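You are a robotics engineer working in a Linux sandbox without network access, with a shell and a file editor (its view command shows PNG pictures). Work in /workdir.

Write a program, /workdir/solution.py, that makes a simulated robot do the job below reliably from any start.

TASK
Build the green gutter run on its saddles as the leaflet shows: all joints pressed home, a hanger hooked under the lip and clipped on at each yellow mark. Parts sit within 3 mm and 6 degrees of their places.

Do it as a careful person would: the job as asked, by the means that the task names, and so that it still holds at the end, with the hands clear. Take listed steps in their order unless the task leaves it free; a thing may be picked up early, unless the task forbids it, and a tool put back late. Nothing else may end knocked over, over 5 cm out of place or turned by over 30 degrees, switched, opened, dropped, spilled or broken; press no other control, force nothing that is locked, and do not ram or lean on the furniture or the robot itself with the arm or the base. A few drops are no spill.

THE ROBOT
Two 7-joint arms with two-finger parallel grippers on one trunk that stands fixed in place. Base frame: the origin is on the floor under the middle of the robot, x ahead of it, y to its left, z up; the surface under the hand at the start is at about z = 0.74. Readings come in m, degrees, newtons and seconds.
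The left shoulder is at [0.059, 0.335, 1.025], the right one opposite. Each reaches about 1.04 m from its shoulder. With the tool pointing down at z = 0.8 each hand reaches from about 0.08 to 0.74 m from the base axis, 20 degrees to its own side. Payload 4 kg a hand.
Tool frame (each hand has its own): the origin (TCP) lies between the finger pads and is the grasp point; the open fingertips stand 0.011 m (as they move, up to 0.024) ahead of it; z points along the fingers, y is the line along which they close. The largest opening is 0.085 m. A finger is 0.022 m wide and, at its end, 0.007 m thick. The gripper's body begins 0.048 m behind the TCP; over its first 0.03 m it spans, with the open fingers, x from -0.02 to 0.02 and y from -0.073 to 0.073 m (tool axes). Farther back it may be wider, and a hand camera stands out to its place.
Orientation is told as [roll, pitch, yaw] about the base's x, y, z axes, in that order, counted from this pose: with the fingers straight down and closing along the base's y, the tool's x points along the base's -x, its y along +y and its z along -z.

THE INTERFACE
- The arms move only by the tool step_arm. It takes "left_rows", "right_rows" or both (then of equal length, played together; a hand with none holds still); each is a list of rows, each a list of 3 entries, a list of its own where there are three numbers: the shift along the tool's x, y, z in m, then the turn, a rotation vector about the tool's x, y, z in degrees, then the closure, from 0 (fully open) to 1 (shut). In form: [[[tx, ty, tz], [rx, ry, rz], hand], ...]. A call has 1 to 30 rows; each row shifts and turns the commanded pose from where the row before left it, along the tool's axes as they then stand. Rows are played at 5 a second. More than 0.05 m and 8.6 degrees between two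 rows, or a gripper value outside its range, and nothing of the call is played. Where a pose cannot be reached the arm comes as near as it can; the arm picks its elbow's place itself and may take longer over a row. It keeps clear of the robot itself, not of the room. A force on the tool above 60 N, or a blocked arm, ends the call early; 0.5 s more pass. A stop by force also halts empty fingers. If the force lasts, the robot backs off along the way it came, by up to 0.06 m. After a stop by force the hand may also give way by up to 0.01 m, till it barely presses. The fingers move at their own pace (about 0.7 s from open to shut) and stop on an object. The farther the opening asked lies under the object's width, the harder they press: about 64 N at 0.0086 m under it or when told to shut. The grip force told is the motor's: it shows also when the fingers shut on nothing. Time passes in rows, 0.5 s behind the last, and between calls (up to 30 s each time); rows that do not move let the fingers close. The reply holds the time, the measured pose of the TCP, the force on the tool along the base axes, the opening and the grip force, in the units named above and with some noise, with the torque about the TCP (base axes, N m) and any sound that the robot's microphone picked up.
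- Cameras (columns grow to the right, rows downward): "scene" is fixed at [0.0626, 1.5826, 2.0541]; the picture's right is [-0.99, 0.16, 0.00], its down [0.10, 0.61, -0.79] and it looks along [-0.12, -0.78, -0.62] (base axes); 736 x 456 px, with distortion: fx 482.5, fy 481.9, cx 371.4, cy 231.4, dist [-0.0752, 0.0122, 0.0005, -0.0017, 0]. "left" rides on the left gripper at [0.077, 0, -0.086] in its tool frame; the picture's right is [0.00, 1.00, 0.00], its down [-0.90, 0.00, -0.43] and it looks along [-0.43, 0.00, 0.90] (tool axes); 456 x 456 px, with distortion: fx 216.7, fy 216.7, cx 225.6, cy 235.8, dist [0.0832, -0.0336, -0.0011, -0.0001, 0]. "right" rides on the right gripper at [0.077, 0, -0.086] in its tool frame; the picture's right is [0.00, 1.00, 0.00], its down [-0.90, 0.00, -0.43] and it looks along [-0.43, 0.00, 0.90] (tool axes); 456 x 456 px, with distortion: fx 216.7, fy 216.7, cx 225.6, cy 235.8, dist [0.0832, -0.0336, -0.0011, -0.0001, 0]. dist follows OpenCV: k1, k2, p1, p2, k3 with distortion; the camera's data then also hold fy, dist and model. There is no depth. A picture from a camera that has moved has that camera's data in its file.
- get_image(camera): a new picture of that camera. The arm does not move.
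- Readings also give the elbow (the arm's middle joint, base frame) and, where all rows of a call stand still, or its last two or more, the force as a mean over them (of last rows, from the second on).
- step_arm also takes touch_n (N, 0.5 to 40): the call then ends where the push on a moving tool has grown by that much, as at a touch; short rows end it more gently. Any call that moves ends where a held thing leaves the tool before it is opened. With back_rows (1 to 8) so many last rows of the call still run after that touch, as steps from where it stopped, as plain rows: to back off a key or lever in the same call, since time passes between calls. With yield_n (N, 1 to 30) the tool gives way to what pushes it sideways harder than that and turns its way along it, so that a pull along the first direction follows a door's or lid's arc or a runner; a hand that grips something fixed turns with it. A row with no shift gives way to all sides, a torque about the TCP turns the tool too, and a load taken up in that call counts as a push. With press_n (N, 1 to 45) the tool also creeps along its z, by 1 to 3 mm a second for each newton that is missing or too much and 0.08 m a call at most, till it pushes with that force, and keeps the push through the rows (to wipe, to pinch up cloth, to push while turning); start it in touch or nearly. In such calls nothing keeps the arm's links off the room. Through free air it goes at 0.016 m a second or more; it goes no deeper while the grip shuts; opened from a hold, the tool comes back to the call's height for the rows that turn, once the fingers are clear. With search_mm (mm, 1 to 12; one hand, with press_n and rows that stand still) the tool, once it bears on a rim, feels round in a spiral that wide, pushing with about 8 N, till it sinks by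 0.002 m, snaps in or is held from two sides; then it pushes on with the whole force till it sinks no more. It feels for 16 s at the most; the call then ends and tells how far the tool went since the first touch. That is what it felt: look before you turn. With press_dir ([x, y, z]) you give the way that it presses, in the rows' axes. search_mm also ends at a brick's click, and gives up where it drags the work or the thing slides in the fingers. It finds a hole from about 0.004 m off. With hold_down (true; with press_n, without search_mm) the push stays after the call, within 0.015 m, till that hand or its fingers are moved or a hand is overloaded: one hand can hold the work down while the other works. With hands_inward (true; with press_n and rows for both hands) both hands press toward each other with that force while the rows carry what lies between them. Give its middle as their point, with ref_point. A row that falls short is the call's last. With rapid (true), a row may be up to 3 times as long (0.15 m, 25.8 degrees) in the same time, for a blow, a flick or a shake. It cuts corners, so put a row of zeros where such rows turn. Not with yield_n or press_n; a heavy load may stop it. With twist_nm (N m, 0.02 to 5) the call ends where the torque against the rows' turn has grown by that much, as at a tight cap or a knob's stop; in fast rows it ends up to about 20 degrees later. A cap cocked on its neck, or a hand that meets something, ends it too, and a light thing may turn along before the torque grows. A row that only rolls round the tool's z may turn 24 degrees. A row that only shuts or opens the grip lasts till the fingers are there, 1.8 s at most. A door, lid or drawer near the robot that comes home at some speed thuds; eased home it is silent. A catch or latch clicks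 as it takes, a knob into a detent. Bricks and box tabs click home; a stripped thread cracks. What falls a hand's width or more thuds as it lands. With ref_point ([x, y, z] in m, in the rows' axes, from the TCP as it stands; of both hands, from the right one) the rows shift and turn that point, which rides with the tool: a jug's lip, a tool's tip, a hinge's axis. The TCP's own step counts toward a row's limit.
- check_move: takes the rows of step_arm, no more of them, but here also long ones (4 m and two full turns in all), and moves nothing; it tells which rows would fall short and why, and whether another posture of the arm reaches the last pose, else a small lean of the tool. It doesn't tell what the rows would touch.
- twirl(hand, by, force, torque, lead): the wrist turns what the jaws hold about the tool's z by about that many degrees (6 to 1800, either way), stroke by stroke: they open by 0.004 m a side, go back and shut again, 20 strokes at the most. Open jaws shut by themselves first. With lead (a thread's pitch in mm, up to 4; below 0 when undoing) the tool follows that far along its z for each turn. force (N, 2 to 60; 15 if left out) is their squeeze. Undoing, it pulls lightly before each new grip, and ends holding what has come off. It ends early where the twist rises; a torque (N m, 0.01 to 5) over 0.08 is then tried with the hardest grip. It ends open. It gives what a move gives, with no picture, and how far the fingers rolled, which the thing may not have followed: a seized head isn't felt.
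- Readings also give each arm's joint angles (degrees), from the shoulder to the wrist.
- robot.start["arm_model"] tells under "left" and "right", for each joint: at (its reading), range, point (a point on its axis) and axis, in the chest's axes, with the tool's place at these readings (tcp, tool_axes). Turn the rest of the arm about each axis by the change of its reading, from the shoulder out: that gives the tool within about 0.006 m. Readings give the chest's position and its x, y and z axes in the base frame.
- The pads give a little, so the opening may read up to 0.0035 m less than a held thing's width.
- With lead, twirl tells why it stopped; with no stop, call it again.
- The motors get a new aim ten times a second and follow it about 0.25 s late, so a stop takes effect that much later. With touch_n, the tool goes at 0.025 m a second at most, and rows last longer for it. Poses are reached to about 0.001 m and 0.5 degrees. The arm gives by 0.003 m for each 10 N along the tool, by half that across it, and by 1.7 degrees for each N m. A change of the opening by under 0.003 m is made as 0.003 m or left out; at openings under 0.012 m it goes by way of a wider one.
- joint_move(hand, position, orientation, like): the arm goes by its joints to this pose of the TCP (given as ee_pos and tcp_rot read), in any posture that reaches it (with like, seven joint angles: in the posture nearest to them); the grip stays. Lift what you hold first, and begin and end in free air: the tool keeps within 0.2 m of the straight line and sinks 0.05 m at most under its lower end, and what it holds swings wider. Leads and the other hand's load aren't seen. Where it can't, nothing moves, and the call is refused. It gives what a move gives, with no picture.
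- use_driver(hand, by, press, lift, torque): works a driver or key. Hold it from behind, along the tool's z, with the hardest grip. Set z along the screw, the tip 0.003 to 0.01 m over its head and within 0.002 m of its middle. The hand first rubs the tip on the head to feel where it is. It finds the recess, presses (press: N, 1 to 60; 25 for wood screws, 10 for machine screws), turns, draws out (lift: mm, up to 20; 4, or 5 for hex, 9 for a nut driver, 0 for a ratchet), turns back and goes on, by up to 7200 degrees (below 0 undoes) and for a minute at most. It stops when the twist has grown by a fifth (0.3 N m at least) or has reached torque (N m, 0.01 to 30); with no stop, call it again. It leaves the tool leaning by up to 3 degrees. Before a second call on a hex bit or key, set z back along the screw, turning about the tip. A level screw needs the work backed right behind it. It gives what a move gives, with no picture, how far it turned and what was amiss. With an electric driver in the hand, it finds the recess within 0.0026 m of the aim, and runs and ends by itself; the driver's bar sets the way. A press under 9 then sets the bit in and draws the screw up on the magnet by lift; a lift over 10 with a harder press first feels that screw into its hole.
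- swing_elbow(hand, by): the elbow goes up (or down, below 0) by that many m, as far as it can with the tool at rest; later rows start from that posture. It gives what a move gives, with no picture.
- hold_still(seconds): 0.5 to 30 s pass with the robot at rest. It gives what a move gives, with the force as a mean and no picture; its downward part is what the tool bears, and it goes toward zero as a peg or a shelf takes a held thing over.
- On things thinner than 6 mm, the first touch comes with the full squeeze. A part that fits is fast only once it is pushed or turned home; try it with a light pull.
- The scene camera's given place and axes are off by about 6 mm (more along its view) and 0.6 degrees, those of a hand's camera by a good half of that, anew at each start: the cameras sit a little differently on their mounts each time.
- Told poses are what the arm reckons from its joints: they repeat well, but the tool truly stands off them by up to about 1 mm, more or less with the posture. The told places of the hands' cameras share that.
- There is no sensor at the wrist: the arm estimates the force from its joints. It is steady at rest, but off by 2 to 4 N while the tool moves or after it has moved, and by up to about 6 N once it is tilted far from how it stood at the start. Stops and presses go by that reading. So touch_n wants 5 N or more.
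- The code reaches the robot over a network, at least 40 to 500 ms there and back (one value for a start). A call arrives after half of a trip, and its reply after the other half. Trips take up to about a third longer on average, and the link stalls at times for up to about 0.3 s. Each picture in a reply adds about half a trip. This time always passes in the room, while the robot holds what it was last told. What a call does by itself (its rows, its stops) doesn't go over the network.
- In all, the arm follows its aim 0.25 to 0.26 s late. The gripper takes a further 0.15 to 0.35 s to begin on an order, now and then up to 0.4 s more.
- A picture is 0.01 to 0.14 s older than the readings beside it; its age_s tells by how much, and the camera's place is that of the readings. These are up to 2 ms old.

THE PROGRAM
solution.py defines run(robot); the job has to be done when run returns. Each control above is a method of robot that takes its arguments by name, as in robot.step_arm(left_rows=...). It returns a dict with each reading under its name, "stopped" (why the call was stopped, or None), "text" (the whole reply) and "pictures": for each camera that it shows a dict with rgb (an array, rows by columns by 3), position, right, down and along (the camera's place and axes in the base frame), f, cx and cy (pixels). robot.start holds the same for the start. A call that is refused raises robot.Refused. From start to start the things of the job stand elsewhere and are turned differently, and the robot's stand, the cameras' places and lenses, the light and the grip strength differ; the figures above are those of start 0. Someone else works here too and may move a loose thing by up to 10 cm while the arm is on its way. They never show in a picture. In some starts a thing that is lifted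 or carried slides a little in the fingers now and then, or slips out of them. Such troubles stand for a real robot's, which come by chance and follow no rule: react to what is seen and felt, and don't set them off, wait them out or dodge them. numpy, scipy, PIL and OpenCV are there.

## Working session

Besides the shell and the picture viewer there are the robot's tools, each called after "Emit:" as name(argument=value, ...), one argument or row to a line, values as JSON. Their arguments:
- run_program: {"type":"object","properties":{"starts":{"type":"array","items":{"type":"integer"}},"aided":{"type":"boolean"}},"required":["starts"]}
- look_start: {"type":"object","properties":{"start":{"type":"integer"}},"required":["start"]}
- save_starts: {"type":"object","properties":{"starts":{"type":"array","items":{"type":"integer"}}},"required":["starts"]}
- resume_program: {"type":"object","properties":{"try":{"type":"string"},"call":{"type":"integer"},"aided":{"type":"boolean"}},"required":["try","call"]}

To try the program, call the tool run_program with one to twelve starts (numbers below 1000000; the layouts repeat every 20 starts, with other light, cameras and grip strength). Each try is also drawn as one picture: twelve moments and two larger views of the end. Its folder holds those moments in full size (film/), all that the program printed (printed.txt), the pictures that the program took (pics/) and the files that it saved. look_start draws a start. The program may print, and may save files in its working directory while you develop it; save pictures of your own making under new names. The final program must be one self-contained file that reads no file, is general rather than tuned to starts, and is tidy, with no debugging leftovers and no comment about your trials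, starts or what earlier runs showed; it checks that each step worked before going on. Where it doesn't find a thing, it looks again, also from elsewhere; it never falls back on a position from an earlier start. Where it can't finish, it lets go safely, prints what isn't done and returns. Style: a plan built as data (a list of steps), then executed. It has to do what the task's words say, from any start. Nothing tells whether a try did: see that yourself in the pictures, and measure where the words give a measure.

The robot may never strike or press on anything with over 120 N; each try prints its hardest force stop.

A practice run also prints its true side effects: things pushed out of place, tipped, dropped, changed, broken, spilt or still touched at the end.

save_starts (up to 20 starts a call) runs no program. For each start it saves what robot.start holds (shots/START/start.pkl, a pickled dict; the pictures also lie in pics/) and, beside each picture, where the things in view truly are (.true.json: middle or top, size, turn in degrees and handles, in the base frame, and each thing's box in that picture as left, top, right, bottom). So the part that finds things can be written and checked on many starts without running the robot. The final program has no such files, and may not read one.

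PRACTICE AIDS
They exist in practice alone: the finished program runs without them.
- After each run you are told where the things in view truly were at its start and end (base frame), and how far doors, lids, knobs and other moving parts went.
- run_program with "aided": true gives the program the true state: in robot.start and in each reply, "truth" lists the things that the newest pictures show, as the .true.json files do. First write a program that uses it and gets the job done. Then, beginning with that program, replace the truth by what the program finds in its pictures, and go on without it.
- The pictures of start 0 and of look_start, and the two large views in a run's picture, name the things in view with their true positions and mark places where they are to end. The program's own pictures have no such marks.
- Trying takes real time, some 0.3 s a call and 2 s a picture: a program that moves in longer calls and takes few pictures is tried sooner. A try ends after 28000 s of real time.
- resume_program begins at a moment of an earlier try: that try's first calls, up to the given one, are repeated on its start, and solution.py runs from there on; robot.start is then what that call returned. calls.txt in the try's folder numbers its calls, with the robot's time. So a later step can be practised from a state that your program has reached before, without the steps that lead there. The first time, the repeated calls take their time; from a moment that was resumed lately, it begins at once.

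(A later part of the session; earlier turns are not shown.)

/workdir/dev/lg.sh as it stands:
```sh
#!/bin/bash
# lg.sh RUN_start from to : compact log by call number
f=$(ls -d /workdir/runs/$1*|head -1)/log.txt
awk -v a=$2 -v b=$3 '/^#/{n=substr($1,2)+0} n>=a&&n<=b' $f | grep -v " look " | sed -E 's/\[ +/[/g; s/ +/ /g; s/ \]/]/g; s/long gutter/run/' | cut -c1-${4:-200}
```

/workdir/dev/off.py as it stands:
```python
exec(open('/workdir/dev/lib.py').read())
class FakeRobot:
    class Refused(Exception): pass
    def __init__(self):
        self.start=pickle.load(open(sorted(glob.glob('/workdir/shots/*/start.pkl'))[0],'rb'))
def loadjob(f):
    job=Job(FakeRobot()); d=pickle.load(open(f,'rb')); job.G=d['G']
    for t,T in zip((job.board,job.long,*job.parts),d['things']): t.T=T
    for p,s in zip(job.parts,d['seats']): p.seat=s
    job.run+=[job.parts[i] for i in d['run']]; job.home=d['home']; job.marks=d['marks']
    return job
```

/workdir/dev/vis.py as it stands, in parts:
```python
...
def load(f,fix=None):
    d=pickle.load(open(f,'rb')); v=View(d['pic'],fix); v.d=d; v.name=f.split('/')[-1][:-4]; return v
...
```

Emit:
run_program(
  starts=[510,603,609,617,612,600],
  aided=true,
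)

```text
start 510: the program ran to its end; ended at 814 s after 450 calls; force stops 0; side effects: none; picture: runs/104_start510/film.png
truly, at the start (base frame, m): long green gutter middle [0.521, 0.1, 0.833], turned -90.0 degrees; hidden hanger middle [0.357, 0.09, 0.773], turned -90.0 degrees; hidden hanger middle [0.357, 0.015, 0.773], turned -90.0 degrees; hidden hanger middle [0.337, -0.061, 0.773], turned -113.0 degrees; wire leaf strainer middle [0.502, 0.423, 0.789], turned -177.0 degrees; green slip joiner middle [0.357, -0.156, 0.799], turned 0.0 degrees; short green gutter middle [0.357, -0.33, 0.797], turned 0.0 degrees; green left-hand end cap middle [0.522, 0.367, 0.8], turned -180.0 degrees; green right-hand end cap middle [0.522, -0.365, 0.8], turned 0.0 degrees; drop outlet middle [0.34, 0.226, 0.768], turned 133.0 degrees; gutter kit board middle [0.45, 0.0, 0.768], turned -90.0 degrees
truly, at the end (base frame, m): long green gutter middle [0.521, 0.099, 0.833], turned -90.0 degrees; hidden hanger middle [0.523, 0.212, 0.871], turned -90.0 degrees; hidden hanger middle [0.524, 0.024, 0.871], turned -90.0 degrees; hidden hanger middle [0.524, -0.166, 0.87], turned -90.0 degrees; wire leaf strainer middle [0.542, 0.118, 0.81], turned -127.0 degrees; green slip joiner middle [0.521, -0.062, 0.831], turned 0.0 degrees; short green gutter middle [0.521, -0.159, 0.833], turned 0.0 degrees; green left-hand end cap middle [0.52, 0.254, 0.831], turned -180.0 degrees; green right-hand end cap middle [0.521, -0.249, 0.831], turned 0.0 degrees; drop outlet middle [0.542, 0.119, 0.777], turned 121.0 degrees; clip middle [0.587, 0.212, 0.872], turned to -3.9 degrees (shut -6.0, open 25.0); clip middle [0.588, -0.165, 0.871], turned to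 -1.5 degrees (shut -6.0, open 25.0); clip middle [0.587, 0.024, 0.872], turned to -3.9 degrees (shut -6.0, open 25.0); gutter kit board middle [0.45, 0.0, 0.768], turned -90.0 degrees; orange crew t-shirt middle [0.783, -0.303, 0.784], its own corners (two of the hem, then the upper outer ends) [[0.877, -0.295, 0.743], [0.773, -0.322, 0.742], [0.864, -0.174, 0.752], [0.852, -0.362, 0.741]], the middle of its top edge [0.673, -0.271, 0.744], 12% lying open; gutter leaflet middle [0.858, 0.217, 0.873], turned -109.0 degrees
truly, parts that move: clip turns from -6 (shut) to 25 (open) degrees: -6 at the start, -6 to 2 on the way, -1.5 at the end; clip turns from -6 (shut) to 25 (open) degrees: -6 at the start, -6 to -6 on the way, -6 at the end; clip turns from -6 (shut) to 25 (open) degrees: -6 at the start, -6 to -6 on the way, -6 at the end; clip turns from -6 (shut) to 25 (open) degrees: -6 at the start, -6 to -6 on the way, -6 at the end; clip turns from -6 (shut) to 25 (open) degrees: -6 at the start, -6 to -6 on the way, -6 at the end; clip turns from -6 (shut) to 25 (open) degrees: -6 at the start, -6 to -6 on the way, -6 at the end; clip turns from -6 (shut) to 25 (open) degrees: -6 at the start, -6 to -6 on the way, -6 at the end; clip turns from -6 (shut) to 25 (open) degrees: -1.2 at the start, -1.2 to -1.2 on the way, -1.2 at the end
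set the strainer into the outlet: the strainer has slipped out of the hand
set the strainer into the outlet: the strainer has slipped out of the hand
the gutter run is built

start 603: the program ran to its end; ended at 640 s after 377 calls; force stops 0; side effects: none; picture: runs/104_start603/film.png
truly, at the start (base frame, m): long green gutter middle [0.621, 0.05, 0.833], turned -90.0 degrees; hidden hanger middle [0.457, 0.04, 0.773], turned -90.0 degrees; hidden hanger middle [0.457, -0.035, 0.773], turned -90.0 degrees; hidden hanger middle [0.457, -0.11, 0.773], turned -90.0 degrees; wire leaf strainer middle [0.598, 0.399, 0.789], turned 30.0 degrees; green slip joiner middle [0.457, -0.206, 0.799], turned 0.0 degrees; short green gutter middle [0.457, -0.38, 0.797], turned 0.0 degrees; green left-hand end cap middle [0.622, 0.317, 0.8], turned -180.0 degrees; green right-hand end cap middle [0.622, -0.415, 0.8], turned 0.0 degrees; drop outlet middle [0.506, 0.128, 0.768], turned 105.0 degrees; gutter kit board middle [0.55, -0.05, 0.768], turned -90.0 degrees
truly, at the end (base frame, m): long green gutter middle [0.621, 0.05, 0.833], turned -90.0 degrees; hidden hanger middle [0.623, 0.165, 0.871], turned -90.0 degrees; hidden hanger middle [0.623, -0.024, 0.871], turned -90.0 degrees; hidden hanger middle [0.623, -0.215, 0.87], turned -90.0 degrees; wire leaf strainer middle [0.643, 0.071, 0.81], turned 75.0 degrees; green slip joiner middle [0.62, -0.111, 0.831], turned 0.0 degrees; short green gutter middle [0.62, -0.207, 0.833], turned 0.0 degrees; green left-hand end cap middle [0.621, 0.205, 0.831], turned 180.0 degrees; green right-hand end cap middle [0.62, -0.298, 0.831], turned 0.0 degrees; drop outlet middle [0.642, 0.07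, 0.777], turned 109.0 degrees; clip middle [0.687, 0.165, 0.872], turned to -3.9 degrees (shut -6.0, open 25.0); clip middle [0.687, -0.215, 0.871], turned to -1.5 degrees (shut -6.0, open 25.0); clip middle [0.687, -0.024, 0.872], turned to -3.9 degrees (shut -6.0, open 25.0); gutter kit board middle [0.55, -0.05, 0.768], turned -90.0 degrees; gutter leaflet middle [0.895, 0.164, 0.873], turned -97.0 degrees; orange crew t-shirt middle [0.883, -0.353, 0.784], its own corners (two of the hem, then the upper outer ends) [[0.977, -0.345, 0.743], [0.873, -0.372, 0.742], [0.964, -0.224, 0.752], [0.952, -0.412, 0.741]], the middle of its top edge [0.773, -0.321, 0.744], 12% lying open
truly, parts that move: clip turns from -6 (shut) to 25 (open) degrees: -6 at the start, -6 to -6 on the way, -6 at the end; clip turns from -6 (shut) to 25 (open) degrees: -6 at the start, -6 to -6 on the way, -6 at the end; clip turns from -6 (shut) to 25 (open) degrees: -6 at the start, -6 to -6 on the way, -6 at the end; clip turns from -6 (shut) to 25 (open) degrees: -6 at the start, -6 to 1.3 on the way, -1.5 at the end; clip turns from -6 (shut) to 25 (open) degrees: -6 at the start, -6 to -6 on the way, -6 at the end; clip turns from -6 (shut) to 25 (open) degrees: -6 at the start, -6 to -6 on the way, -6 at the end; clip turns from -6 (shut) to 25 (open) degrees: -3.1 at the start, -3.2 to -3.1 on the way, -3.2 at the end; clip turns from -6 (shut) to 25 (open) degrees: -6 at the start, -6 to -6 on the way, -6 at the end
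the gutter run is built

start 609: the program ran to its end; ended at 635 s after 374 calls; force stops 0; side effects: none; picture: runs/104_start609/film.png
truly, at the start (base frame, m): long green gutter middle [0.621, 0.2, 0.833], turned -90.0 degrees; hidden hanger middle [0.457, 0.19, 0.773], turned -90.0 degrees; hidden hanger middle [0.457, 0.115, 0.773], turned -90.0 degrees; hidden hanger middle [0.457, 0.04, 0.773], turned -90.0 degrees; wire leaf strainer middle [0.623, 0.521, 0.789], turned -8.0 degrees; green slip joiner middle [0.457, -0.056, 0.799], turned 0.0 degrees; short green gutter middle [0.457, -0.23, 0.797], turned 0.0 degrees; green left-hand end cap middle [0.622, 0.467, 0.8], turned -180.0 degrees; green right-hand end cap middle [0.622, -0.265, 0.8], turned 0.0 degrees; drop outlet middle [0.511, 0.254, 0.768], turned 170.0 degrees; gutter kit board middle [0.55, 0.1, 0.768], turned -90.0 degrees
truly, at the end (base frame, m): long green gutter middle [0.62, 0.2, 0.833], turned -90.0 degrees; hidden hanger middle [0.623, 0.313, 0.871], turned -90.0 degrees; hidden hanger middle [0.623, 0.126, 0.871], turned -90.0 degrees; hidden hanger middle [0.623, -0.065, 0.87], turned -90.0 degrees; wire leaf strainer middle [0.641, 0.219, 0.81], turned 73.0 degrees; green slip joiner middle [0.62, 0.038, 0.831], turned 0.0 degrees; short green gutter middle [0.62, -0.058, 0.833], turned 0.0 degrees; green left-hand end cap middle [0.62, 0.355, 0.831], turned 180.0 degrees; green right-hand end cap middle [0.62, -0.148, 0.831], turned 0.0 degrees; drop outlet middle [0.642, 0.22, 0.777], turned 171.0 degrees; clip middle [0.687, 0.313, 0.872], turned to -3.9 degrees (shut -6.0, open 25.0); clip middle [0.687, -0.065, 0.87], turned to -1.5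 degrees (shut -6.0, open 25.0); clip middle [0.687, 0.126, 0.872], turned to -3.9 degrees (shut -6.0, open 25.0); gutter kit board middle [0.55, 0.1, 0.768], turned -90.0 degrees; gutter leaflet middle [0.89, 0.303, 0.873], turned -81.0 degrees; orange crew t-shirt middle [0.883, -0.203, 0.784], its own corners (two of the hem, then the upper outer ends) [[0.977, -0.195, 0.743], [0.873, -0.222, 0.742], [0.964, -0.074, 0.752], [0.952, -0.262, 0.741]], the middle of its top edge [0.773, -0.171, 0.744], 12% lying open
truly, parts that move: clip turns from -6 (shut) to 25 (open) degrees: -6 at the start, -6 to -6 on the way, -6 at the end; clip turns from -6 (shut) to 25 (open) degrees: -6 at the start, -6 to -6 on the way, -6 at the end; clip turns from -6 (shut) to 25 (open) degrees: -6 at the start, -6 to -6 on the way, -6 at the end; clip turns from -6 (shut) to 25 (open) degrees: -6 at the start, -6 to -1.2 on the way, -1.5 at the end; clip turns from -6 (shut) to 25 (open) degrees: -6 at the start, -6 to -6 on the way, -6 at the end; clip turns from -6 (shut) to 25 (open) degrees: -6 at the start, -6 to -6 on the way, -6 at the end; clip turns from -6 (shut) to 25 (open) degrees: -1.2 at the start, -1.2 to -1.2 on the way, -1.2 at the end; clip turns from -6 (shut) to 25 (open) degrees: -1.2 at the start, -1.4 to -1.2 on the way, -1.4 at the end
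the gutter run is built

start 617: the program ran to its end; ended at 868 s after 488 calls; force stops 0; side effects: none; picture: runs/104_start617/film.png
truly, at the start (base frame, m): long green gutter middle [0.57, 0.1, 0.833], turned -90.0 degrees; hidden hanger middle [0.407, 0.09, 0.773], turned -90.0 degrees; hidden hanger middle [0.407, 0.015, 0.773], turned -90.0 degrees; hidden hanger middle [0.388, -0.048, 0.773], turned -90.0 degrees; wire leaf strainer middle [0.567, 0.426, 0.789], turned 63.0 degrees; green slip joiner middle [0.407, -0.156, 0.799], turned 0.0 degrees; short green gutter middle [0.407, -0.33, 0.797], turned 0.0 degrees; green left-hand end cap middle [0.572, 0.368, 0.8], turned -180.0 degrees; green right-hand end cap middle [0.572, -0.365, 0.8], turned 0.0 degrees; drop outlet middle [0.45, 0.171, 0.768], turned -163.0 degrees; gutter kit board middle [0.5, 0.0, 0.768], turned -90.0 degrees
truly, at the end (base frame, m): long green gutter middle [0.571, 0.099, 0.833], turned -90.0 degrees; hidden hanger middle [0.573, 0.214, 0.871], turned -90.0 degrees; hidden hanger middle [0.573, 0.024, 0.871], turned -90.0 degrees; hidden hanger middle [0.573, -0.166, 0.87], turned -90.0 degrees; wire leaf strainer middle [0.592, 0.12, 0.81], turned 135.0 degrees; green slip joiner middle [0.571, -0.062, 0.831], turned 0.0 degrees; short green gutter middle [0.571, -0.158, 0.833], turned 0.0 degrees; green left-hand end cap middle [0.571, 0.255, 0.831], turned 180.0 degrees; green right-hand end cap middle [0.571, -0.248, 0.831], turned 0.0 degrees; drop outlet middle [0.592, 0.119, 0.777], turned -157.0 degrees; clip middle [0.637, 0.214, 0.872], turned to -3.9 degrees (shut -6.0, open 25.0); clip middle [0.637, -0.166, 0.871], turned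 to -1.5 degrees (shut -6.0, open 25.0); clip middle [0.637, 0.024, 0.872], turned to -3.9 degrees (shut -6.0, open 25.0); gutter kit board middle [0.5, -0.001, 0.768], turned -90.0 degrees; gutter leaflet middle [0.826, 0.196, 0.873], turned -83.0 degrees; orange crew t-shirt middle [0.833, -0.302, 0.784], its own corners (two of the hem, then the upper outer ends) [[0.927, -0.294, 0.743], [0.823, -0.321, 0.742], [0.914, -0.173, 0.752], [0.902, -0.362, 0.741]], the middle of its top edge [0.723, -0.27, 0.744], 12% lying open
truly, parts that move: clip turns from -6 (shut) to 25 (open) degrees: -6 at the start, -6 to 2 on the way, -1.5 at the end; clip turns from -6 (shut) to 25 (open) degrees: -6 at the start, -6 to -6 on the way, -6 at the end; clip turns from -6 (shut) to 25 (open) degrees: -6 at the start, -6 to -6 on the way, -6 at the end; clip turns from -6 (shut) to 25 (open) degrees: -6 at the start, -6 to -6 on the way, -6 at the end; clip turns from -6 (shut) to 25 (open) degrees: -6 at the start, -6 to -6 on the way, -6 at the end; clip turns from -6 (shut) to 25 (open) degrees: -6 at the start, -6 to -6 on the way, -6 at the end; clip turns from -6 (shut) to 25 (open) degrees: -1.2 at the start, -1.4 to -1.2 on the way, -1.4 at the end; clip turns from -6 (shut) to 25 (open) degrees: -6 at the start, -6 to -6 on the way, -6 at the end
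press the joiner onto the long gutter: a joint has come apart
the gutter run is built

start 612: the program ran to its end; ended at 678 s after 370 calls; force stops 0; side effects: none; picture: runs/104_start612/film.png
truly, at the start (base frame, m): long green gutter middle [0.67, 0.05, 0.833], turned -90.0 degrees; hidden hanger middle [0.507, 0.04, 0.773], turned -90.0 degrees; hidden hanger middle [0.507, -0.035, 0.773], turned -90.0 degrees; hidden hanger middle [0.507, -0.11, 0.773], turned -90.0 degrees; wire leaf strainer middle [0.711, 0.392, 0.789], turned -5.0 degrees; green slip joiner middle [0.507, -0.206, 0.799], turned 0.0 degrees; short green gutter middle [0.507, -0.38, 0.797], turned 0.0 degrees; green left-hand end cap middle [0.672, 0.318, 0.8], turned -180.0 degrees; green right-hand end cap middle [0.672, -0.415, 0.8], turned 0.0 degrees; drop outlet middle [0.497, 0.11, 0.768], turned 126.0 degrees
truly, at the end (base frame, m): long green gutter middle [0.673, 0.05, 0.833], turned -90.0 degrees; hidden hanger middle [0.676, 0.164, 0.87], turned -90.0 degrees; hidden hanger middle [0.675, -0.025, 0.871], turned -90.0 degrees; hidden hanger middle [0.674, -0.216, 0.87], turned -90.0 degrees; wire leaf strainer middle [0.682, 0.069, 0.818], turned -80.0 degrees; green slip joiner middle [0.672, -0.111, 0.831], turned 0.0 degrees; short green gutter middle [0.672, -0.207, 0.833], turned 0.0 degrees; green left-hand end cap middle [0.672, 0.317, 0.8], turned -180.0 degrees; green right-hand end cap middle [0.672, -0.415, 0.8], turned 0.0 degrees; drop outlet middle [0.694, 0.07, 0.777], turned 135.0 degrees; clip middle [0.739, 0.164, 0.871], turned to -3.8 degrees (shut -6.0, open 25.0); clip middle [0.738, -0.216, 0.87], turned to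 -1.4 degrees (shut -6.0, open 25.0); clip middle [0.739, -0.025, 0.872], turned to -3.9 degrees (shut -6.0, open 25.0); gutter kit board middle [0.6, -0.05, 0.768], turned -90.0 degrees; gutter leaflet middle [0.939, 0.117, 0.873], turned -95.0 degrees; orange crew t-shirt middle [0.933, -0.352, 0.784], its own corners (two of the hem, then the upper outer ends) [[1.027, -0.344, 0.743], [0.923, -0.371, 0.742], [1.014, -0.223, 0.752], [1.002, -0.412, 0.741]], the middle of its top edge [0.823, -0.32, 0.744], 12% lying open
truly, parts that move: clip turns from -6 (shut) to 25 (open) degrees: -6 at the start, -6 to -6 on the way, -6 at the end; clip turns from -6 (shut) to 25 (open) degrees: -6 at the start, -6 to -6 on the way, -6 at the end; clip turns from -6 (shut) to 25 (open) degrees: -6 at the start, -6 to -6 on the way, -6 at the end; clip turns from -6 (shut) to 25 (open) degrees: -6 at the start, -6 to -0.1 on the way, -1.4 at the end; clip turns from -6 (shut) to 25 (open) degrees: -6 at the start, -6 to -6 on the way, -6 at the end; clip turns from -6 (shut) to 25 (open) degrees: -6 at the start, -6 to -6 on the way, -6 at the end; clip turns from -6 (shut) to 25 (open) degrees: -6 at the start, -6 to -6 on the way, -6 at the end; clip turns from -6 (shut) to 25 (open) degrees: -6 at the start, -6 to -6 on the way, -6 at the end
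set the strainer into the outlet: the fingers missed the strainer
set the strainer into the outlet: the strainer is not seen in the outlet
set the strainer into the outlet: the left hand does not reach its place
set the strainer into the outlet: there is no way to take the strainer
set the strainer into the outlet: there is no way to take the strainer
not done: set the strainer into the outlet; press on the left cap; press on the right cap; set the run in its place on the saddles

start 600: the program ran to its end; ended at 648 s after 383 calls; force stops 0; side effects: none; picture: runs/104_start600/film.png
truly, at the start (base frame, m): long green gutter middle [0.52, 0.1, 0.833], turned -90.0 degrees; hidden hanger middle [0.357, 0.09, 0.773], turned -90.0 degrees; hidden hanger middle [0.332, 0.026, 0.773], turned -89.0 degrees; hidden hanger middle [0.357, -0.06, 0.773], turned -90.0 degrees; wire leaf strainer middle [0.341, 0.386, 0.789], turned -112.0 degrees; green slip joiner middle [0.357, -0.156, 0.799], turned 0.0 degrees; short green gutter middle [0.357, -0.33, 0.797], turned 0.0 degrees; green left-hand end cap middle [0.522, 0.368, 0.8], turned -180.0 degrees; green right-hand end cap middle [0.522, -0.365, 0.8], turned 0.0 degrees; drop outlet middle [0.301, 0.18, 0.768], turned 64.0 degrees; gutter kit board middle [0.45, 0.0, 0.768], turned -90.0 degrees
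truly, at the end (base frame, m): long green gutter middle [0.52, 0.101, 0.833], turned -90.0 degrees; hidden hanger middle [0.523, 0.026, 0.871], turned -90.0 degrees; hidden hanger middle [0.523, 0.214, 0.871], turned -90.0 degrees; hidden hanger middle [0.523, -0.164, 0.87], turned -90.0 degrees; wire leaf strainer middle [0.541, 0.119, 0.81], turned -76.0 degrees; green slip joiner middle [0.52, -0.061, 0.831], turned 0.0 degrees; short green gutter middle [0.52, -0.157, 0.833], turned 0.0 degrees; green left-hand end cap middle [0.52, 0.256, 0.831], turned -180.0 degrees; green right-hand end cap middle [0.52, -0.247, 0.831], turned 0.0 degrees; drop outlet middle [0.542, 0.121, 0.777], turned 44.0 degrees; clip middle [0.587, 0.214, 0.872], turned to -3.9 degrees (shut -6.0, open 25.0); clip middle [0.587, -0.164, 0.87], turned to -1.5 degrees (shut -6.0, open 25.0); clip middle [0.587, 0.026, 0.872], turned to -3.9 degrees (shut -6.0, open 25.0); gutter kit board middle [0.45, 0.0, 0.768], turned -90.0 degrees; orange crew t-shirt middle [0.783, -0.302, 0.784], its own corners (two of the hem, then the upper outer ends) [[0.877, -0.294, 0.743], [0.773, -0.321, 0.742], [0.864, -0.173, 0.752], [0.852, -0.362, 0.741]], the middle of its top edge [0.673, -0.27, 0.744], 12% lying open; gutter leaflet middle [0.819, 0.168, 0.873], turned -105.0 degrees
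truly, parts that move: clip turns from -6 (shut) to 25 (open) degrees: -6 at the start, -6 to -6 on the way, -6 at the end; clip turns from -6 (shut) to 25 (open) degrees: -6 at the start, -6 to -6 on the way, -6 at the end; clip turns from -6 (shut) to 25 (open) degrees: -6 at the start, -6 to 2.2 on the way, -1.5 at the end; clip turns from -6 (shut) to 25 (open) degrees: -6 at the start, -6 to -6 on the way, -6 at the end; clip turns from -6 (shut) to 25 (open) degrees: -6 at the start, -6 to -6 on the way, -6 at the end; clip turns from -6 (shut) to 25 (open) degrees: -6 at the start, -6 to -6 on the way, -6 at the end; clip turns from -6 (shut) to 25 (open) degrees: -6 at the start, -6 to -6 on the way, -6 at the end; clip turns from -6 (shut) to 25 (open) degrees: -6 at the start, -6 to -6 on the way, -6 at the end
set the strainer into the outlet: the strainer has slipped out of the hand
the gutter run is built
```

```bash
cd /workdir; n=$(grep -m1 "=== set the strainer" runs/104_start612/log.txt | sed -E 's/.*state ([0-9]+).*/\1/'); echo $n; dev/lg.sh 104_start612 $n 400 170 | grep -v "^--- \(inspect\|take\|put_\|centre\)" | grep -v "fit .* board\|fit .* run"
```

```text
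277
=== set the strainer into the outlet (state 277)
#278 [478] L[-31.7 59.7 199.8][0.2 -0.1 180.] F[-1 0 -1] w85.2 d0.2 
#279 [482] L[37.8 347.7 54.3][-8.4 -5.5 123.8] F[0 0 0] w85.2 d1.2 
 fit 0.72 n96 strainer [41. 341.8 0.6] [0. 0. -56.2] moved[-1.9 0.5 0.] err[0. -0.2 -0.4] y-5.0 t0
#281 [484] L[37.7 347.5 54.2][-8.4 -5.4 123.8] F[0 0 0] w72.5 d0.2 
#282 [485] L[36.7 348.1 52.2][-8.4 -5.4 123.8] F[1 0 -1] w72.5 d0.4 
#283 [487] L[41.1 341.5 11.1][-8.1 -5.7 124.1] F[-1 1 1] w72.5 d0.4 
#284 [490] L[41.1 341.5 11.4][-8.1 -5.7 124.1] F[-1 1 1] w58.8 d0.6 stopped in row 1 (left hand): the held thing left the tool; the commanded pose is now the 
#285 [491] L[41. 341.7 10.][-8.2 -5.6 123.6] F[0 0 0] w62.9 d0.8 
#286 [492] L[40.9 341.8 10.6][-8.2 -5.4 123.7] F[-1 1 -1] w72.0 d0.3 
!!! take Trouble the fingers missed the strainer
!!! put_strainer Trouble the fingers missed the strainer
--- recover [] real 761
#287 [494] L[34.5 351.6 79.4][-8.1 -5.5 123.6] F[-1 0 -3] w72.0 d0.3 
#288 [495] L[34.2 352.6 138.][-8.1 -5.5 123.6] F[-1 1 -2] w72.0 d1.1 R[-32.4 -340.4 200.6][0. -0.2 180.1] F[-1 -1 -1] w0.0 d0.3 
#289 [496] L[34.2 352.7 137.9][-8.1 -5.5 123.6] F[-1 1 -2] w84.7 d0.1 
#290 [498] R[-32.4 -340.4 200.6][0. -0.2 180.1] F[-1 -1 -1] w85.2 d0.0 
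#291 [501] L[-113.1 148.9 167.9][0. -25.1 180.5] F[-1 2 1] w84.7 d1.2 R[-114.3 -200.7 166.8][0.2 -24.9 180.1] F[0 0 0] w85.2 d0.4 
#294 [504] L[-32.1 59. 199.9][-0.1 0.1 179.5] F[-1 0 -2] w84.7 d0.5 R[-32.4 -340.7 200.][-0.2 0. 179.8] F[0 -2 -1] w85.2 d0.2 
=== set the strainer into the outlet (state 296)
--- seek ['strainer'] real 775
#297 [510] L[39.9 347.5 176.3][-10. 0.1 270.2] F[-2 1 -1] w84.7 d1.3 
#299 [514] L[-77.3 341.7 140.][0.1 -25.1 179.9] F[0 1 -1] w84.7 d0.6 
#301 [517] L[8.8 341.4 173.7][0.1 -0.1 180.1] F[-1 1 0] w84.7 d0.5 
#303 [521] L[41.6 337.2 176.3][10. -0. 89.8] F[0 0 0] w84.7 d0.8 
 best 0.78 n384 [0.78] strainer [41.5 340.8 0.6] [-0.1 0. -136.1] err[0.5 -1.2 -0.4] y-6.0 t0
 best 0.78 n384 [0.78] strainer [41.5 340.9 1.4] [0.1 0.3 -66.7] moved[-0. 0.1 0.9] err[0.5 -1.1 0.4] y-6.0 t0
#305 [544] L[40. 332.2 54.4][9.7 -1.8 252.6] F[-1 1 -2] w84.7 d1.7 
 fit 0.72 n96 strainer [41.4 340.3 1.4] [1.1 -0. 72.6] moved[-0.1 -0.4 -0.] err[0.4 -1.7 0.4] y-6.0 t0
#307 [545] L[39.7 332.3 54.8][9.7 -1.8 252.6] F[0 2 -2] w72.0 d0.5 
#308 [546] L[40. 333.5 53.7][9.7 -1.8 252.6] F[-1 1 -1] w72.0 d0.9 
#309 [547] L[40.2 332.7 52.9][10.2 -1.9 252.6] F[-2 -1 0] w72.0 d0.3 
#310 [550] L[42.1 340.2 11.2][10.2 -1.9 252.6] F[-2 2 -1] w72.0 d0.7 
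#311 [551] L[42.3 340.2 12.][10.2 -2.3 252.7] F[0 1 0] w54.5 d0.8 
#313 [554] L[40.6 322.2 12.7][10.3 -2.1 252.6] F[-4 2 0] w54.0 d1.6 
#314 [557] L[-155.9 320.9 19.3][10.1 -2.2 252.7] F[0 0 0] w54.0 d0.6 
#315 [561] L[-102. 18.6 18.5][-0.1 -10.1 179.9] F[0 0 0] w54.0 d1.0 
#316 [564] L[23.2 19.5 146.3][0.2 -10.5 179.9] F[-2 0 -1] w54.0 d1.3 
 follow 0.44 [-1.5 -3. 16.] strainer [22.9 19.5 137.5] [0.2 -16.1 -0.1] err[-3.1 -1.5 -2.5] y-74.0 t22
#318 [569] L[24. 18.4 102.7][0.3 -10.6 180.4] F[-2 2 1] w54.0 d1.1 
#319 [570] L[24.1 18.5 101.8][-0.3 -10.5 180.] F[-2 0 0] w54.0 d0.2 
 follow 0.47 [0.6 -12. 12.] strainer [14.1 18.5 90.8] [-0.3 -12.1 0.] err[-12.9 -0.5 -4.2] y-74.0 t22
#321 [574] L[36.5 18.7 99.2][-0. 1.9 180.1] F[0 -1 -2] w54.0 d0.8 
#322 [575] L[36.3 19. 100.][-0.1 1.5 180.1] F[-1 0 -1] w54.0 d0.5 
 follow 0.46 [0.8 0. -0.] strainer [24.2 19. 90.5] [-0.1 -0.1 0.1] err[-12.8 -1. -2.5] y-75.0 t9
#324 [578] L[36. 17.8 100.8][-0.1 1.4 180.] F[-2 2 -2] w54.0 d0.9 
#325 [579] L[35.4 19.1 100.9][-0. 1.9 180.1] F[-1 0 -1] w54.0 d0.8 
 follow 0.47 [1.8 0. -0.] strainer [23.3 19.1 89.7] [-0. 0.3 0.1] err[-12.7 -0.9 -3.3] y-75.0 t9
#327 [583] L[36.8 18.5 60.][-0.1 1.5 180.] F[2 -1 2] w54.0 d0.9 
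#328 [584] L[35.9 18.5 59.7][0.5 1.4 180.] F[2 0 1] w54.0 d0.7 
 follow 0.49 [-0.1 -0. 0.] strainer [23.9 18.6 48.5] [0.5 -0.2 -0.] err[-13.1 -0.4 -3.5] y-75.0 t9
#330 [588] L[35.9 18.6 60.7][-0. 1.6 180.] F[2 0 0] w54.0 d0.4 
#331 [590] L[35.9 19.3 32.7][-0. 1.6 180.] F[0 0 0] w53.3 d0.8 
#332 [591] L[35.7 19.2 32.4][-0. 1.6 180.] F[0 0 -1] w53.3 d0.4 
#333 [592] L[35.7 19.2 32.4][-0. 1.6 180.] F[1 0 -1] w67.9 d0.4 
#334 [594] L[37.8 19.1 102.8][-0. 1.9 180.] F[-1 0 -1] w67.9 d0.5 
 fit 0.42 n62 strainer [22.7 18.8 26.5] [-0.5 3.3 -0.] moved[-0.9 -0.4 5.3] err[10.7 -0.2 -3.5] y-80.0 t58
!!! put_strainer Trouble the strainer is not seen in the outlet
--- recover [] real 912
#336 [595] L[37. 20.6 136.8][-0.2 1.6 180.1] F[0 1 -2] w67.9 d2.0 R[-32.3 -340.6 200.4][-0.3 -0.1 179.7] F[-1 -1 -1] w85.2 d0.4 
#337 [596] L[37. 20.6 136.8][-0.2 1.6 180.1] F[0 1 -2] w85.2 d0.0 
#338 [598] L[37. 20.4 136.7][-0.2 1.6 180.1] F[0 -1 -2] w85.2 d200.7 R[-48.9 -312.8 200.3][-0.3 -4.9 180.1] F[0 -1 0] w85.2 d134.0 left hand out of reach, approached as f
#341 [599] L[35.5 21.3 147.3][-0.3 1.3 180.1] F[-1 0 1] w85.2 d93.6 R[-32.4 -341.1 200.2][0.3 -0. 179.7] F[-1 -2 -2] w85.2 d0.6 left hand out of reach, approached as far 
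=== set the strainer into the outlet (state 343)
--- seek ['strainer'] real 922
#344 [602] L[34.3 21.6 156.6][-0.4 1. 180.1] F[-1 -1 -1] w85.2 d43.8 left hand out of reach, approached as far as the arm can: row 1 (row 1
#345 [604] L[32.5 22. 165.6][-0.5 0.8 180.1] F[-1 -2 0] w85.2 d107.2 left hand out of reach, approached as far as the arm can: row 1 (row 1
#346 [606] L[-120.6 170.6 312.3][-0.2 15. 180.] F[-2 0 0] w85.2 d218.5 
#347 [610] L[4.7 74.7 311.2][-17.4 2. 258.4] F[-3 -2 -1] w85.2 d141.0 left hand out of reach, approached as far as the arm can: row 14 (row 
!!! seek Trouble the left hand does not reach its place
!!! put_strainer Trouble the left hand does not reach its place
--- recover [] real 930
#348 [610] L[4.6 74.7 311.6][-17.4 2. 258.3] F[-3 -2 -1] w85.2 d0.4 R[-32.6 -340.8 200.3][0.3 -0.1 179.7] F[0 -2 0] w85.2 d0.4 
#349 [616] L[-114.2 149.1 166.8][-0.1 -25. 180.2] F[-1 -1 0] w85.2 d0.5 R[-113.9 -200.4 167.3][-0.1 -24.9 180.1] F[-1 -1 0] w85.2 d0.5 
#352 [619] L[-32. 59.2 199.5][0.1 0. 180.1] F[-1 0 -1] w85.2 d0.5 R[-31.9 -341.7 199.2][0.1 -0.1 180.] F[0 -1 0] w85.2 d1.3 
=== set the strainer into the outlet (state 354)
--- seek ['strainer'] real 942
#355 [624] L[23. 60.6 171.9][-19.9 0.1 269.7] F[-2 0 0] w85.2 d0.5 
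#357 [629] L[-96.2 18.8 140.][0.1 -25.1 180.2] F[-3 0 0] w85.2 d0.9 
#359 [631] L[-9.2 18.1 173.8][0. 0.1 179.9] F[-2 1 2] w85.2 d0.7 
#361 [636] L[-13.1 14. 173.8][10.1 -10. 90.] F[-2 0 0] w85.2 d1.4 
 best 0.47 n321 [0.47] strainer [23.5 18.2 0.6] [0. 0. 3.8] err[11.5 -0.8 -29.4] y-80.0 t58
 best 0.61 n271 [0.61, 0.41, 0.33, 0.5, 0.61, 0.57, 0.56, 0.51, 0.55, 0.61, 0.56] strainer [25.4 15.5 -15.6] [-1. -6.9 -67.8] moved[1.9 -2.7 -16.2] err[13.4 -3.5 -45.6] y
--- free_up ['strainer'] real 976
--- relay ['strainer'] real 976
--- nudge ['strainer'] real 982
!!! free_up Trouble there is no way to take the strainer
!!! take Trouble there is no way to take the strainer
!!! put_strainer Trouble there is no way to take the strainer
--- recover [] real 982
#363 [663] L[-13.1 14.1 173.8][10.1 -10. 90.] F[-1 0 0] w85.2 d0.1 R[-32.1 -341.1 199.6][-0. -0.2 180.] F[1 -2 0] w85.2 d0.7 
#364 [667] L[-113.7 149.4 166.5][0.1 -25.1 179.9] F[0 -2 2] w85.2 d0.5 R[-114.8 -200.3 167.6][-0. -25. 180.2] F[-1 -1 2] w85.2 d1.1 
#367 [670] L[-31.9 59.5 200.3][-0. -0.2 180.] F[-2 -2 0] w85.2 d0.4 R[-32.1 -341. 199.5][0.1 0.2 179.9] F[-1 -1 -1] w85.2 d0.7 
=== set the strainer into the outlet (state 369)
--- free_up ['strainer'] real 1010
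--- relay ['strainer'] real 1010
--- nudge ['strainer'] real 1016
!!! free_up Trouble there is no way to take the strainer
!!! take Trouble there is no way to take the strainer
!!! put_strainer Trouble there is no way to take the strainer
#370 [678] L[-32.1 59.6 200.3][-0. -0.2 180.] F[-2 -1 0] w85.2 d0.2 R[-32.2 -340.9 199.4][0.1 0.1 179.9] F[-1 -1 -1] w85.2 d0.2 
```

```bash
cd /workdir && cat > dev/vm.py <<'E'
import sys,pickle,cv2,numpy as np
d=sys.argv[1]; ims=[]
for n in sys.argv[2:]:
    im=cv2.imdecode(pickle.load(open(f'/workdir/runs/{d}/v{int(n):03d}.pkl','rb'))['pic']['rgb'],1)[:,:,::-1]
    im=cv2.rotate(np.ascontiguousarray(im),cv2.ROTATE_180); cv2.putText(im,n,(4,16),0,0.55,(0,255,255),1); ims.append(im)
while len(ims)%3: ims.append(ims[0]*0)
cv2.imwrite('/tmp/m.png',np.vstack([np.hstack(ims[i:i+3]) for i in range(0,len(ims),3)]))
E
python3 dev/vm.py 104_start612 312 317 329 335 358 362; grep -E "^(33[1-8]|34[1-9]) left" runs/104_start612/joints.txt | sed -E 's/\[ +/[/g; s/ +/ /g' | cut -c1-110
```

```text
331 left [18.6 69.9 -14.3 28.6 12.8 83.7 -25.4] [436. 210. 1170.9] [0.5 -0.5 0.1]
332 left [18.6 69.9 -14.3 28.7 12.8 83.6 -25.4] [435.8 209.1 1170.9] [0.7 -0.9 -1.3]
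333 left [18.6 69.9 -14.3 28.7 12.8 83.6 -25.4] [435.8 209.1 1170.9] [1. -1.2 -1.4]
334 left [20. 70.2 -13.8 14.7 12.2 97.2 -23.6] [433.2 200. 1169. ] [-0.3 -0.8 -1.6]
336 left [21.2 72.7 -13.1 2.2 12.2 106.4 -22. ] [436. 190. 1150.9] [-0.1 -0.1 -2.5]
337 left [21.2 72.7 -13.1 2.3 12.2 106.4 -22. ] [436. 190. 1150.9] [-0.1 -0.1 -2.6]
338 left [21.2 72.8 -13.1 2.1 12.2 106.5 -22. ] [436. 190. 1150.9] [0.5 -1.3 -2.1]
341 left [21.3 72.1 -12.4 1.6 11.4 107.4 -21.9] [435.1 190. 1154.9] [-0.6 -1. 0.3]
344 left [21.3 71.6 -12.3 1.1 11.4 108.1 -21.9] [432.9 190. 1158.9] [-1.1 -1.6 -1.4]
345 left [21.3 70.8 -12.3 1.1 11.3 108.6 -21.9] [431.9 191. 1163.9] [-0.8 -2.2 -0.2]
346 left [9.2 40.1 -4. 40.5 -0.9 114.2 -12.9] [328.1 292.1 1346.9] [-1.3 -1.1 -0.4]
347 left [10.2 59.2 1.8 1.3 -21.4 116.9 -97.9] [417.2 271.8 1240.1] [-2.5 -2.8 -1.3]
348 left [10.2 59.2 1.8 1.3 -21.4 116.9 -97.8] [417.2 271.8 1240.1] [-2.6 -2.8 -1.1]
349 left [19.9 18.8 0.6 108. 15.5 30.4 -31.3] [189. 288.9 1422.9] [-0.6 -1.5 0. ]
```

View /tmp/m.png

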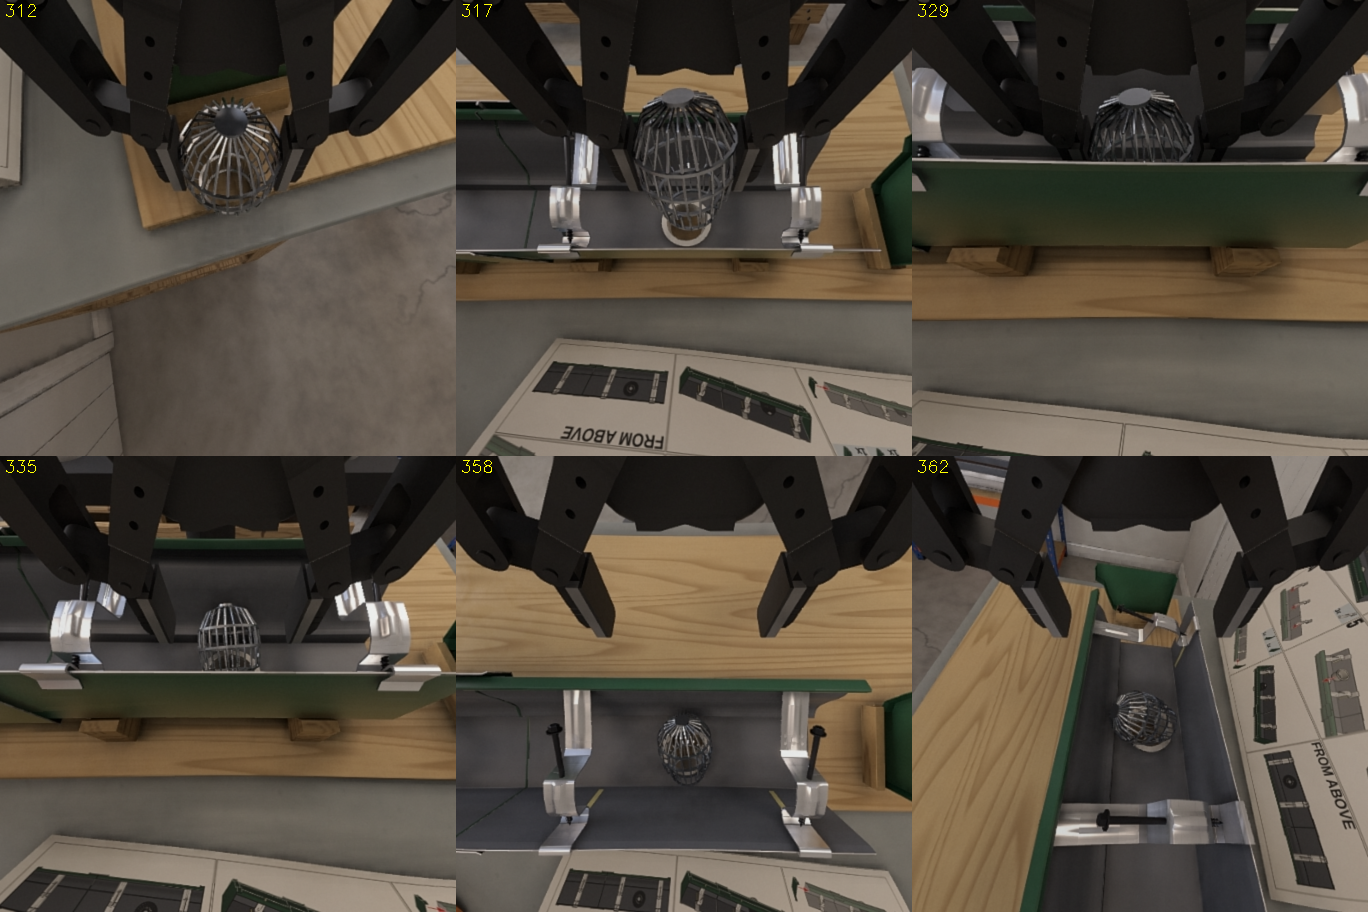

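```bash
cd /workdir && cat dev/lib.py dev/off.py | head -70
```

```text
import glob,pickle,time,sys,os
os.chdir('/workdir')
for _f in sorted(glob.glob('/workdir/src/[a-y]_*.py')): exec(compile(open(_f).read(),_f,'exec'),globals())
np.set_printoptions(suppress=True,precision=2,linewidth=170)
def truth(T,name): return [t for t in T if name in t['name']]
def tile(ims,cols,out='/workdir/pics/m.png'):
    h=max(i.shape[0] for i in ims);w=max(i.shape[1] for i in ims);rows=(len(ims)+cols-1)//cols
    M=np.zeros((h*rows,w*cols,3),np.uint8)
    for k,i in enumerate(ims): M[k//cols*h:k//cols*h+i.shape[0],k%cols*w:k%cols*w+i.shape[1]]=i
    cv2.imwrite(out,M)
import functools
hand_shape=functools.lru_cache(None)(hand_shape)
def shapes(): return dict(long=gutter_shape(LONG,HOLE),short=gutter_shape(SHORT),joiner=joiner_shape(),lcap=cap_shape(-1),rcap=cap_shape(1),hanger=hanger_shape(),outlet=outlet_shape(),strainer=strainer_shape(),board=board_shape())
def true_things(T,S):
    out=[]
    for t in T:
        n=t['name']; c=np.array(t['centre'])*1000; yaw=t.get('yaw',0)
        if 'long' in n: out.append(Thing('long',S['long'],pose(c)@turn('z',yaw+90)@at(0,0,-45)))
        elif 'short' in n: out.append(Thing('short',S['short'],pose(c)@turn('z',yaw)@at(0,0,-45)))
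        elif 'joiner' in n: out.append(Thing('joiner',S['joiner'],pose(c)@turn('z',yaw)@at(0,0,-43)))
        elif 'left-hand' in n: out.append(Thing('lcap',S['lcap'],pose(c)@at(0,7,-43)))
        elif 'right-hand' in n: out.append(Thing('rcap',S['rcap'],pose(c)@at(0,-7,-43)))
        elif 'hanger' in n: out.append(Thing('hanger',S['hanger'],pose(c)@turn('z',yaw+90)@at(0,0,-21)))
        elif 'outlet' in n: out.append(Thing('outlet',S['outlet'],pose(c)@at(0,0,-16.5)))
        elif 'strainer' in n: out.append(Thing('strainer',S['strainer'],pose(c)@at(0,0,-37.5)))
    return out
def handthings(hands): return [Thing('hand',hand_shape(round(w)),pose(p,R)) for p,R,w in hands]
def load_survey(f,S):
    d=pickle.load(open(f,'rb')); G=d['G']; cf=f.replace('.pkl','_cal.pkl')
    cams=pickle.load(open(cf,'rb')) if os.path.exists(cf) else {}
    views=[]; out={}
    for side in ('left','right'):
        cam=Camera(); vs=[View(v['pic'],cam,handthings(v['hands'])) for v in d['views'] if v['side']==side]
        if side in cams: cam.error,z=cams[side]
        else:
            xs,ys=np.meshgrid(np.arange(-245,105.),np.arange(-545,345.),indexing='ij'); grid=np.stack([xs+G[0],ys+G[1],0*xs],-1)
            z=calibrate(cam,vs[1:],grid,752.)
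        out[side]=(cam.error,z); cam.level=z
        for i,v in enumerate(vs): v.side=side; v.tag=f'{side[0]}{i}'
        views+=vs
    pickle.dump(out,open(cf,'wb'))
    T=list(d['start'])
    for v in d['views']:
        for t in v['truth'] or []:
            if not any(t['name']==u['name'] and t['centre']==u['centre'] for u in T): T.append(t)
    th=true_things(T,S); th.append(Thing('board',S['board'],at(round(G[0]/10)*10,G[1],788)))
    return views,th,G
PAL=np.array([(60,140,200),(0,160,0),(130,110,110),(255,200,200),(255,0,255),(255,255,255),(0,0,0),(0,255,255),(0,0,160),(70,70,70)],np.uint8)
def render(view,things,step=1):
    u,v=np.meshgrid(np.arange(0,456,step),np.arange(0,456,step)); rays=view.rays(np.stack([u,v],-1))*100
    st=np.concatenate([cast(view.T[:3,3],r,things+view.near)[0] for r in np.array_split(rays,20)])
    return st.reshape(u.shape)
def overlay(view,things,s=2,box=None,match=False,only=None,gain=1.0,edges=()):
    x0,y0,x1,y1=box or (0,0,456,456)
    im=cv2.resize((255*(view.rgb[y0:y1,x0:x1,::-1]/255)**(1/gain)).astype(np.uint8),None,fx=s,fy=s,interpolation=cv2.INTER_CUBIC)
    def dot(uv,c,r=1):
        for p in uv: cv2.circle(im,tuple(np.round(((p-(x0,y0)+0.5)*s-0.5)*8).astype(int)),int(r*8),c,-1,cv2.LINE_AA,3)
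    for t in things:
        if only and t.name not in only: continue
        o=Outline(view,t,[x for x in things if x is not t])
        if not len(o.points): continue
        p=view.pixels(o.points)
        if match:
            uv,c=o.match(np.eye(4),2); ok=(c>0.4)&(np.linalg.norm(uv-p,axis=1)<1); dot(p[ok],(0,255,255),0.6); dot(p[~ok],(0,0,255),0.6)
        else: dot(p,(0,0,255),0.6)
    for t in edges: dot(view.pixels(apply(t.T,t.shape.edge)).clip(-50,500),(255,255,0),0.5)
    cv2.putText(im,getattr(view,'tag',''),(4,16),0,0.55,(0,255,255),1)
    return im
def load_close(f,views,side=None):
    d=pickle.load(open(f,'rb')); p=np.array(d['pic']['position'])*1000
```

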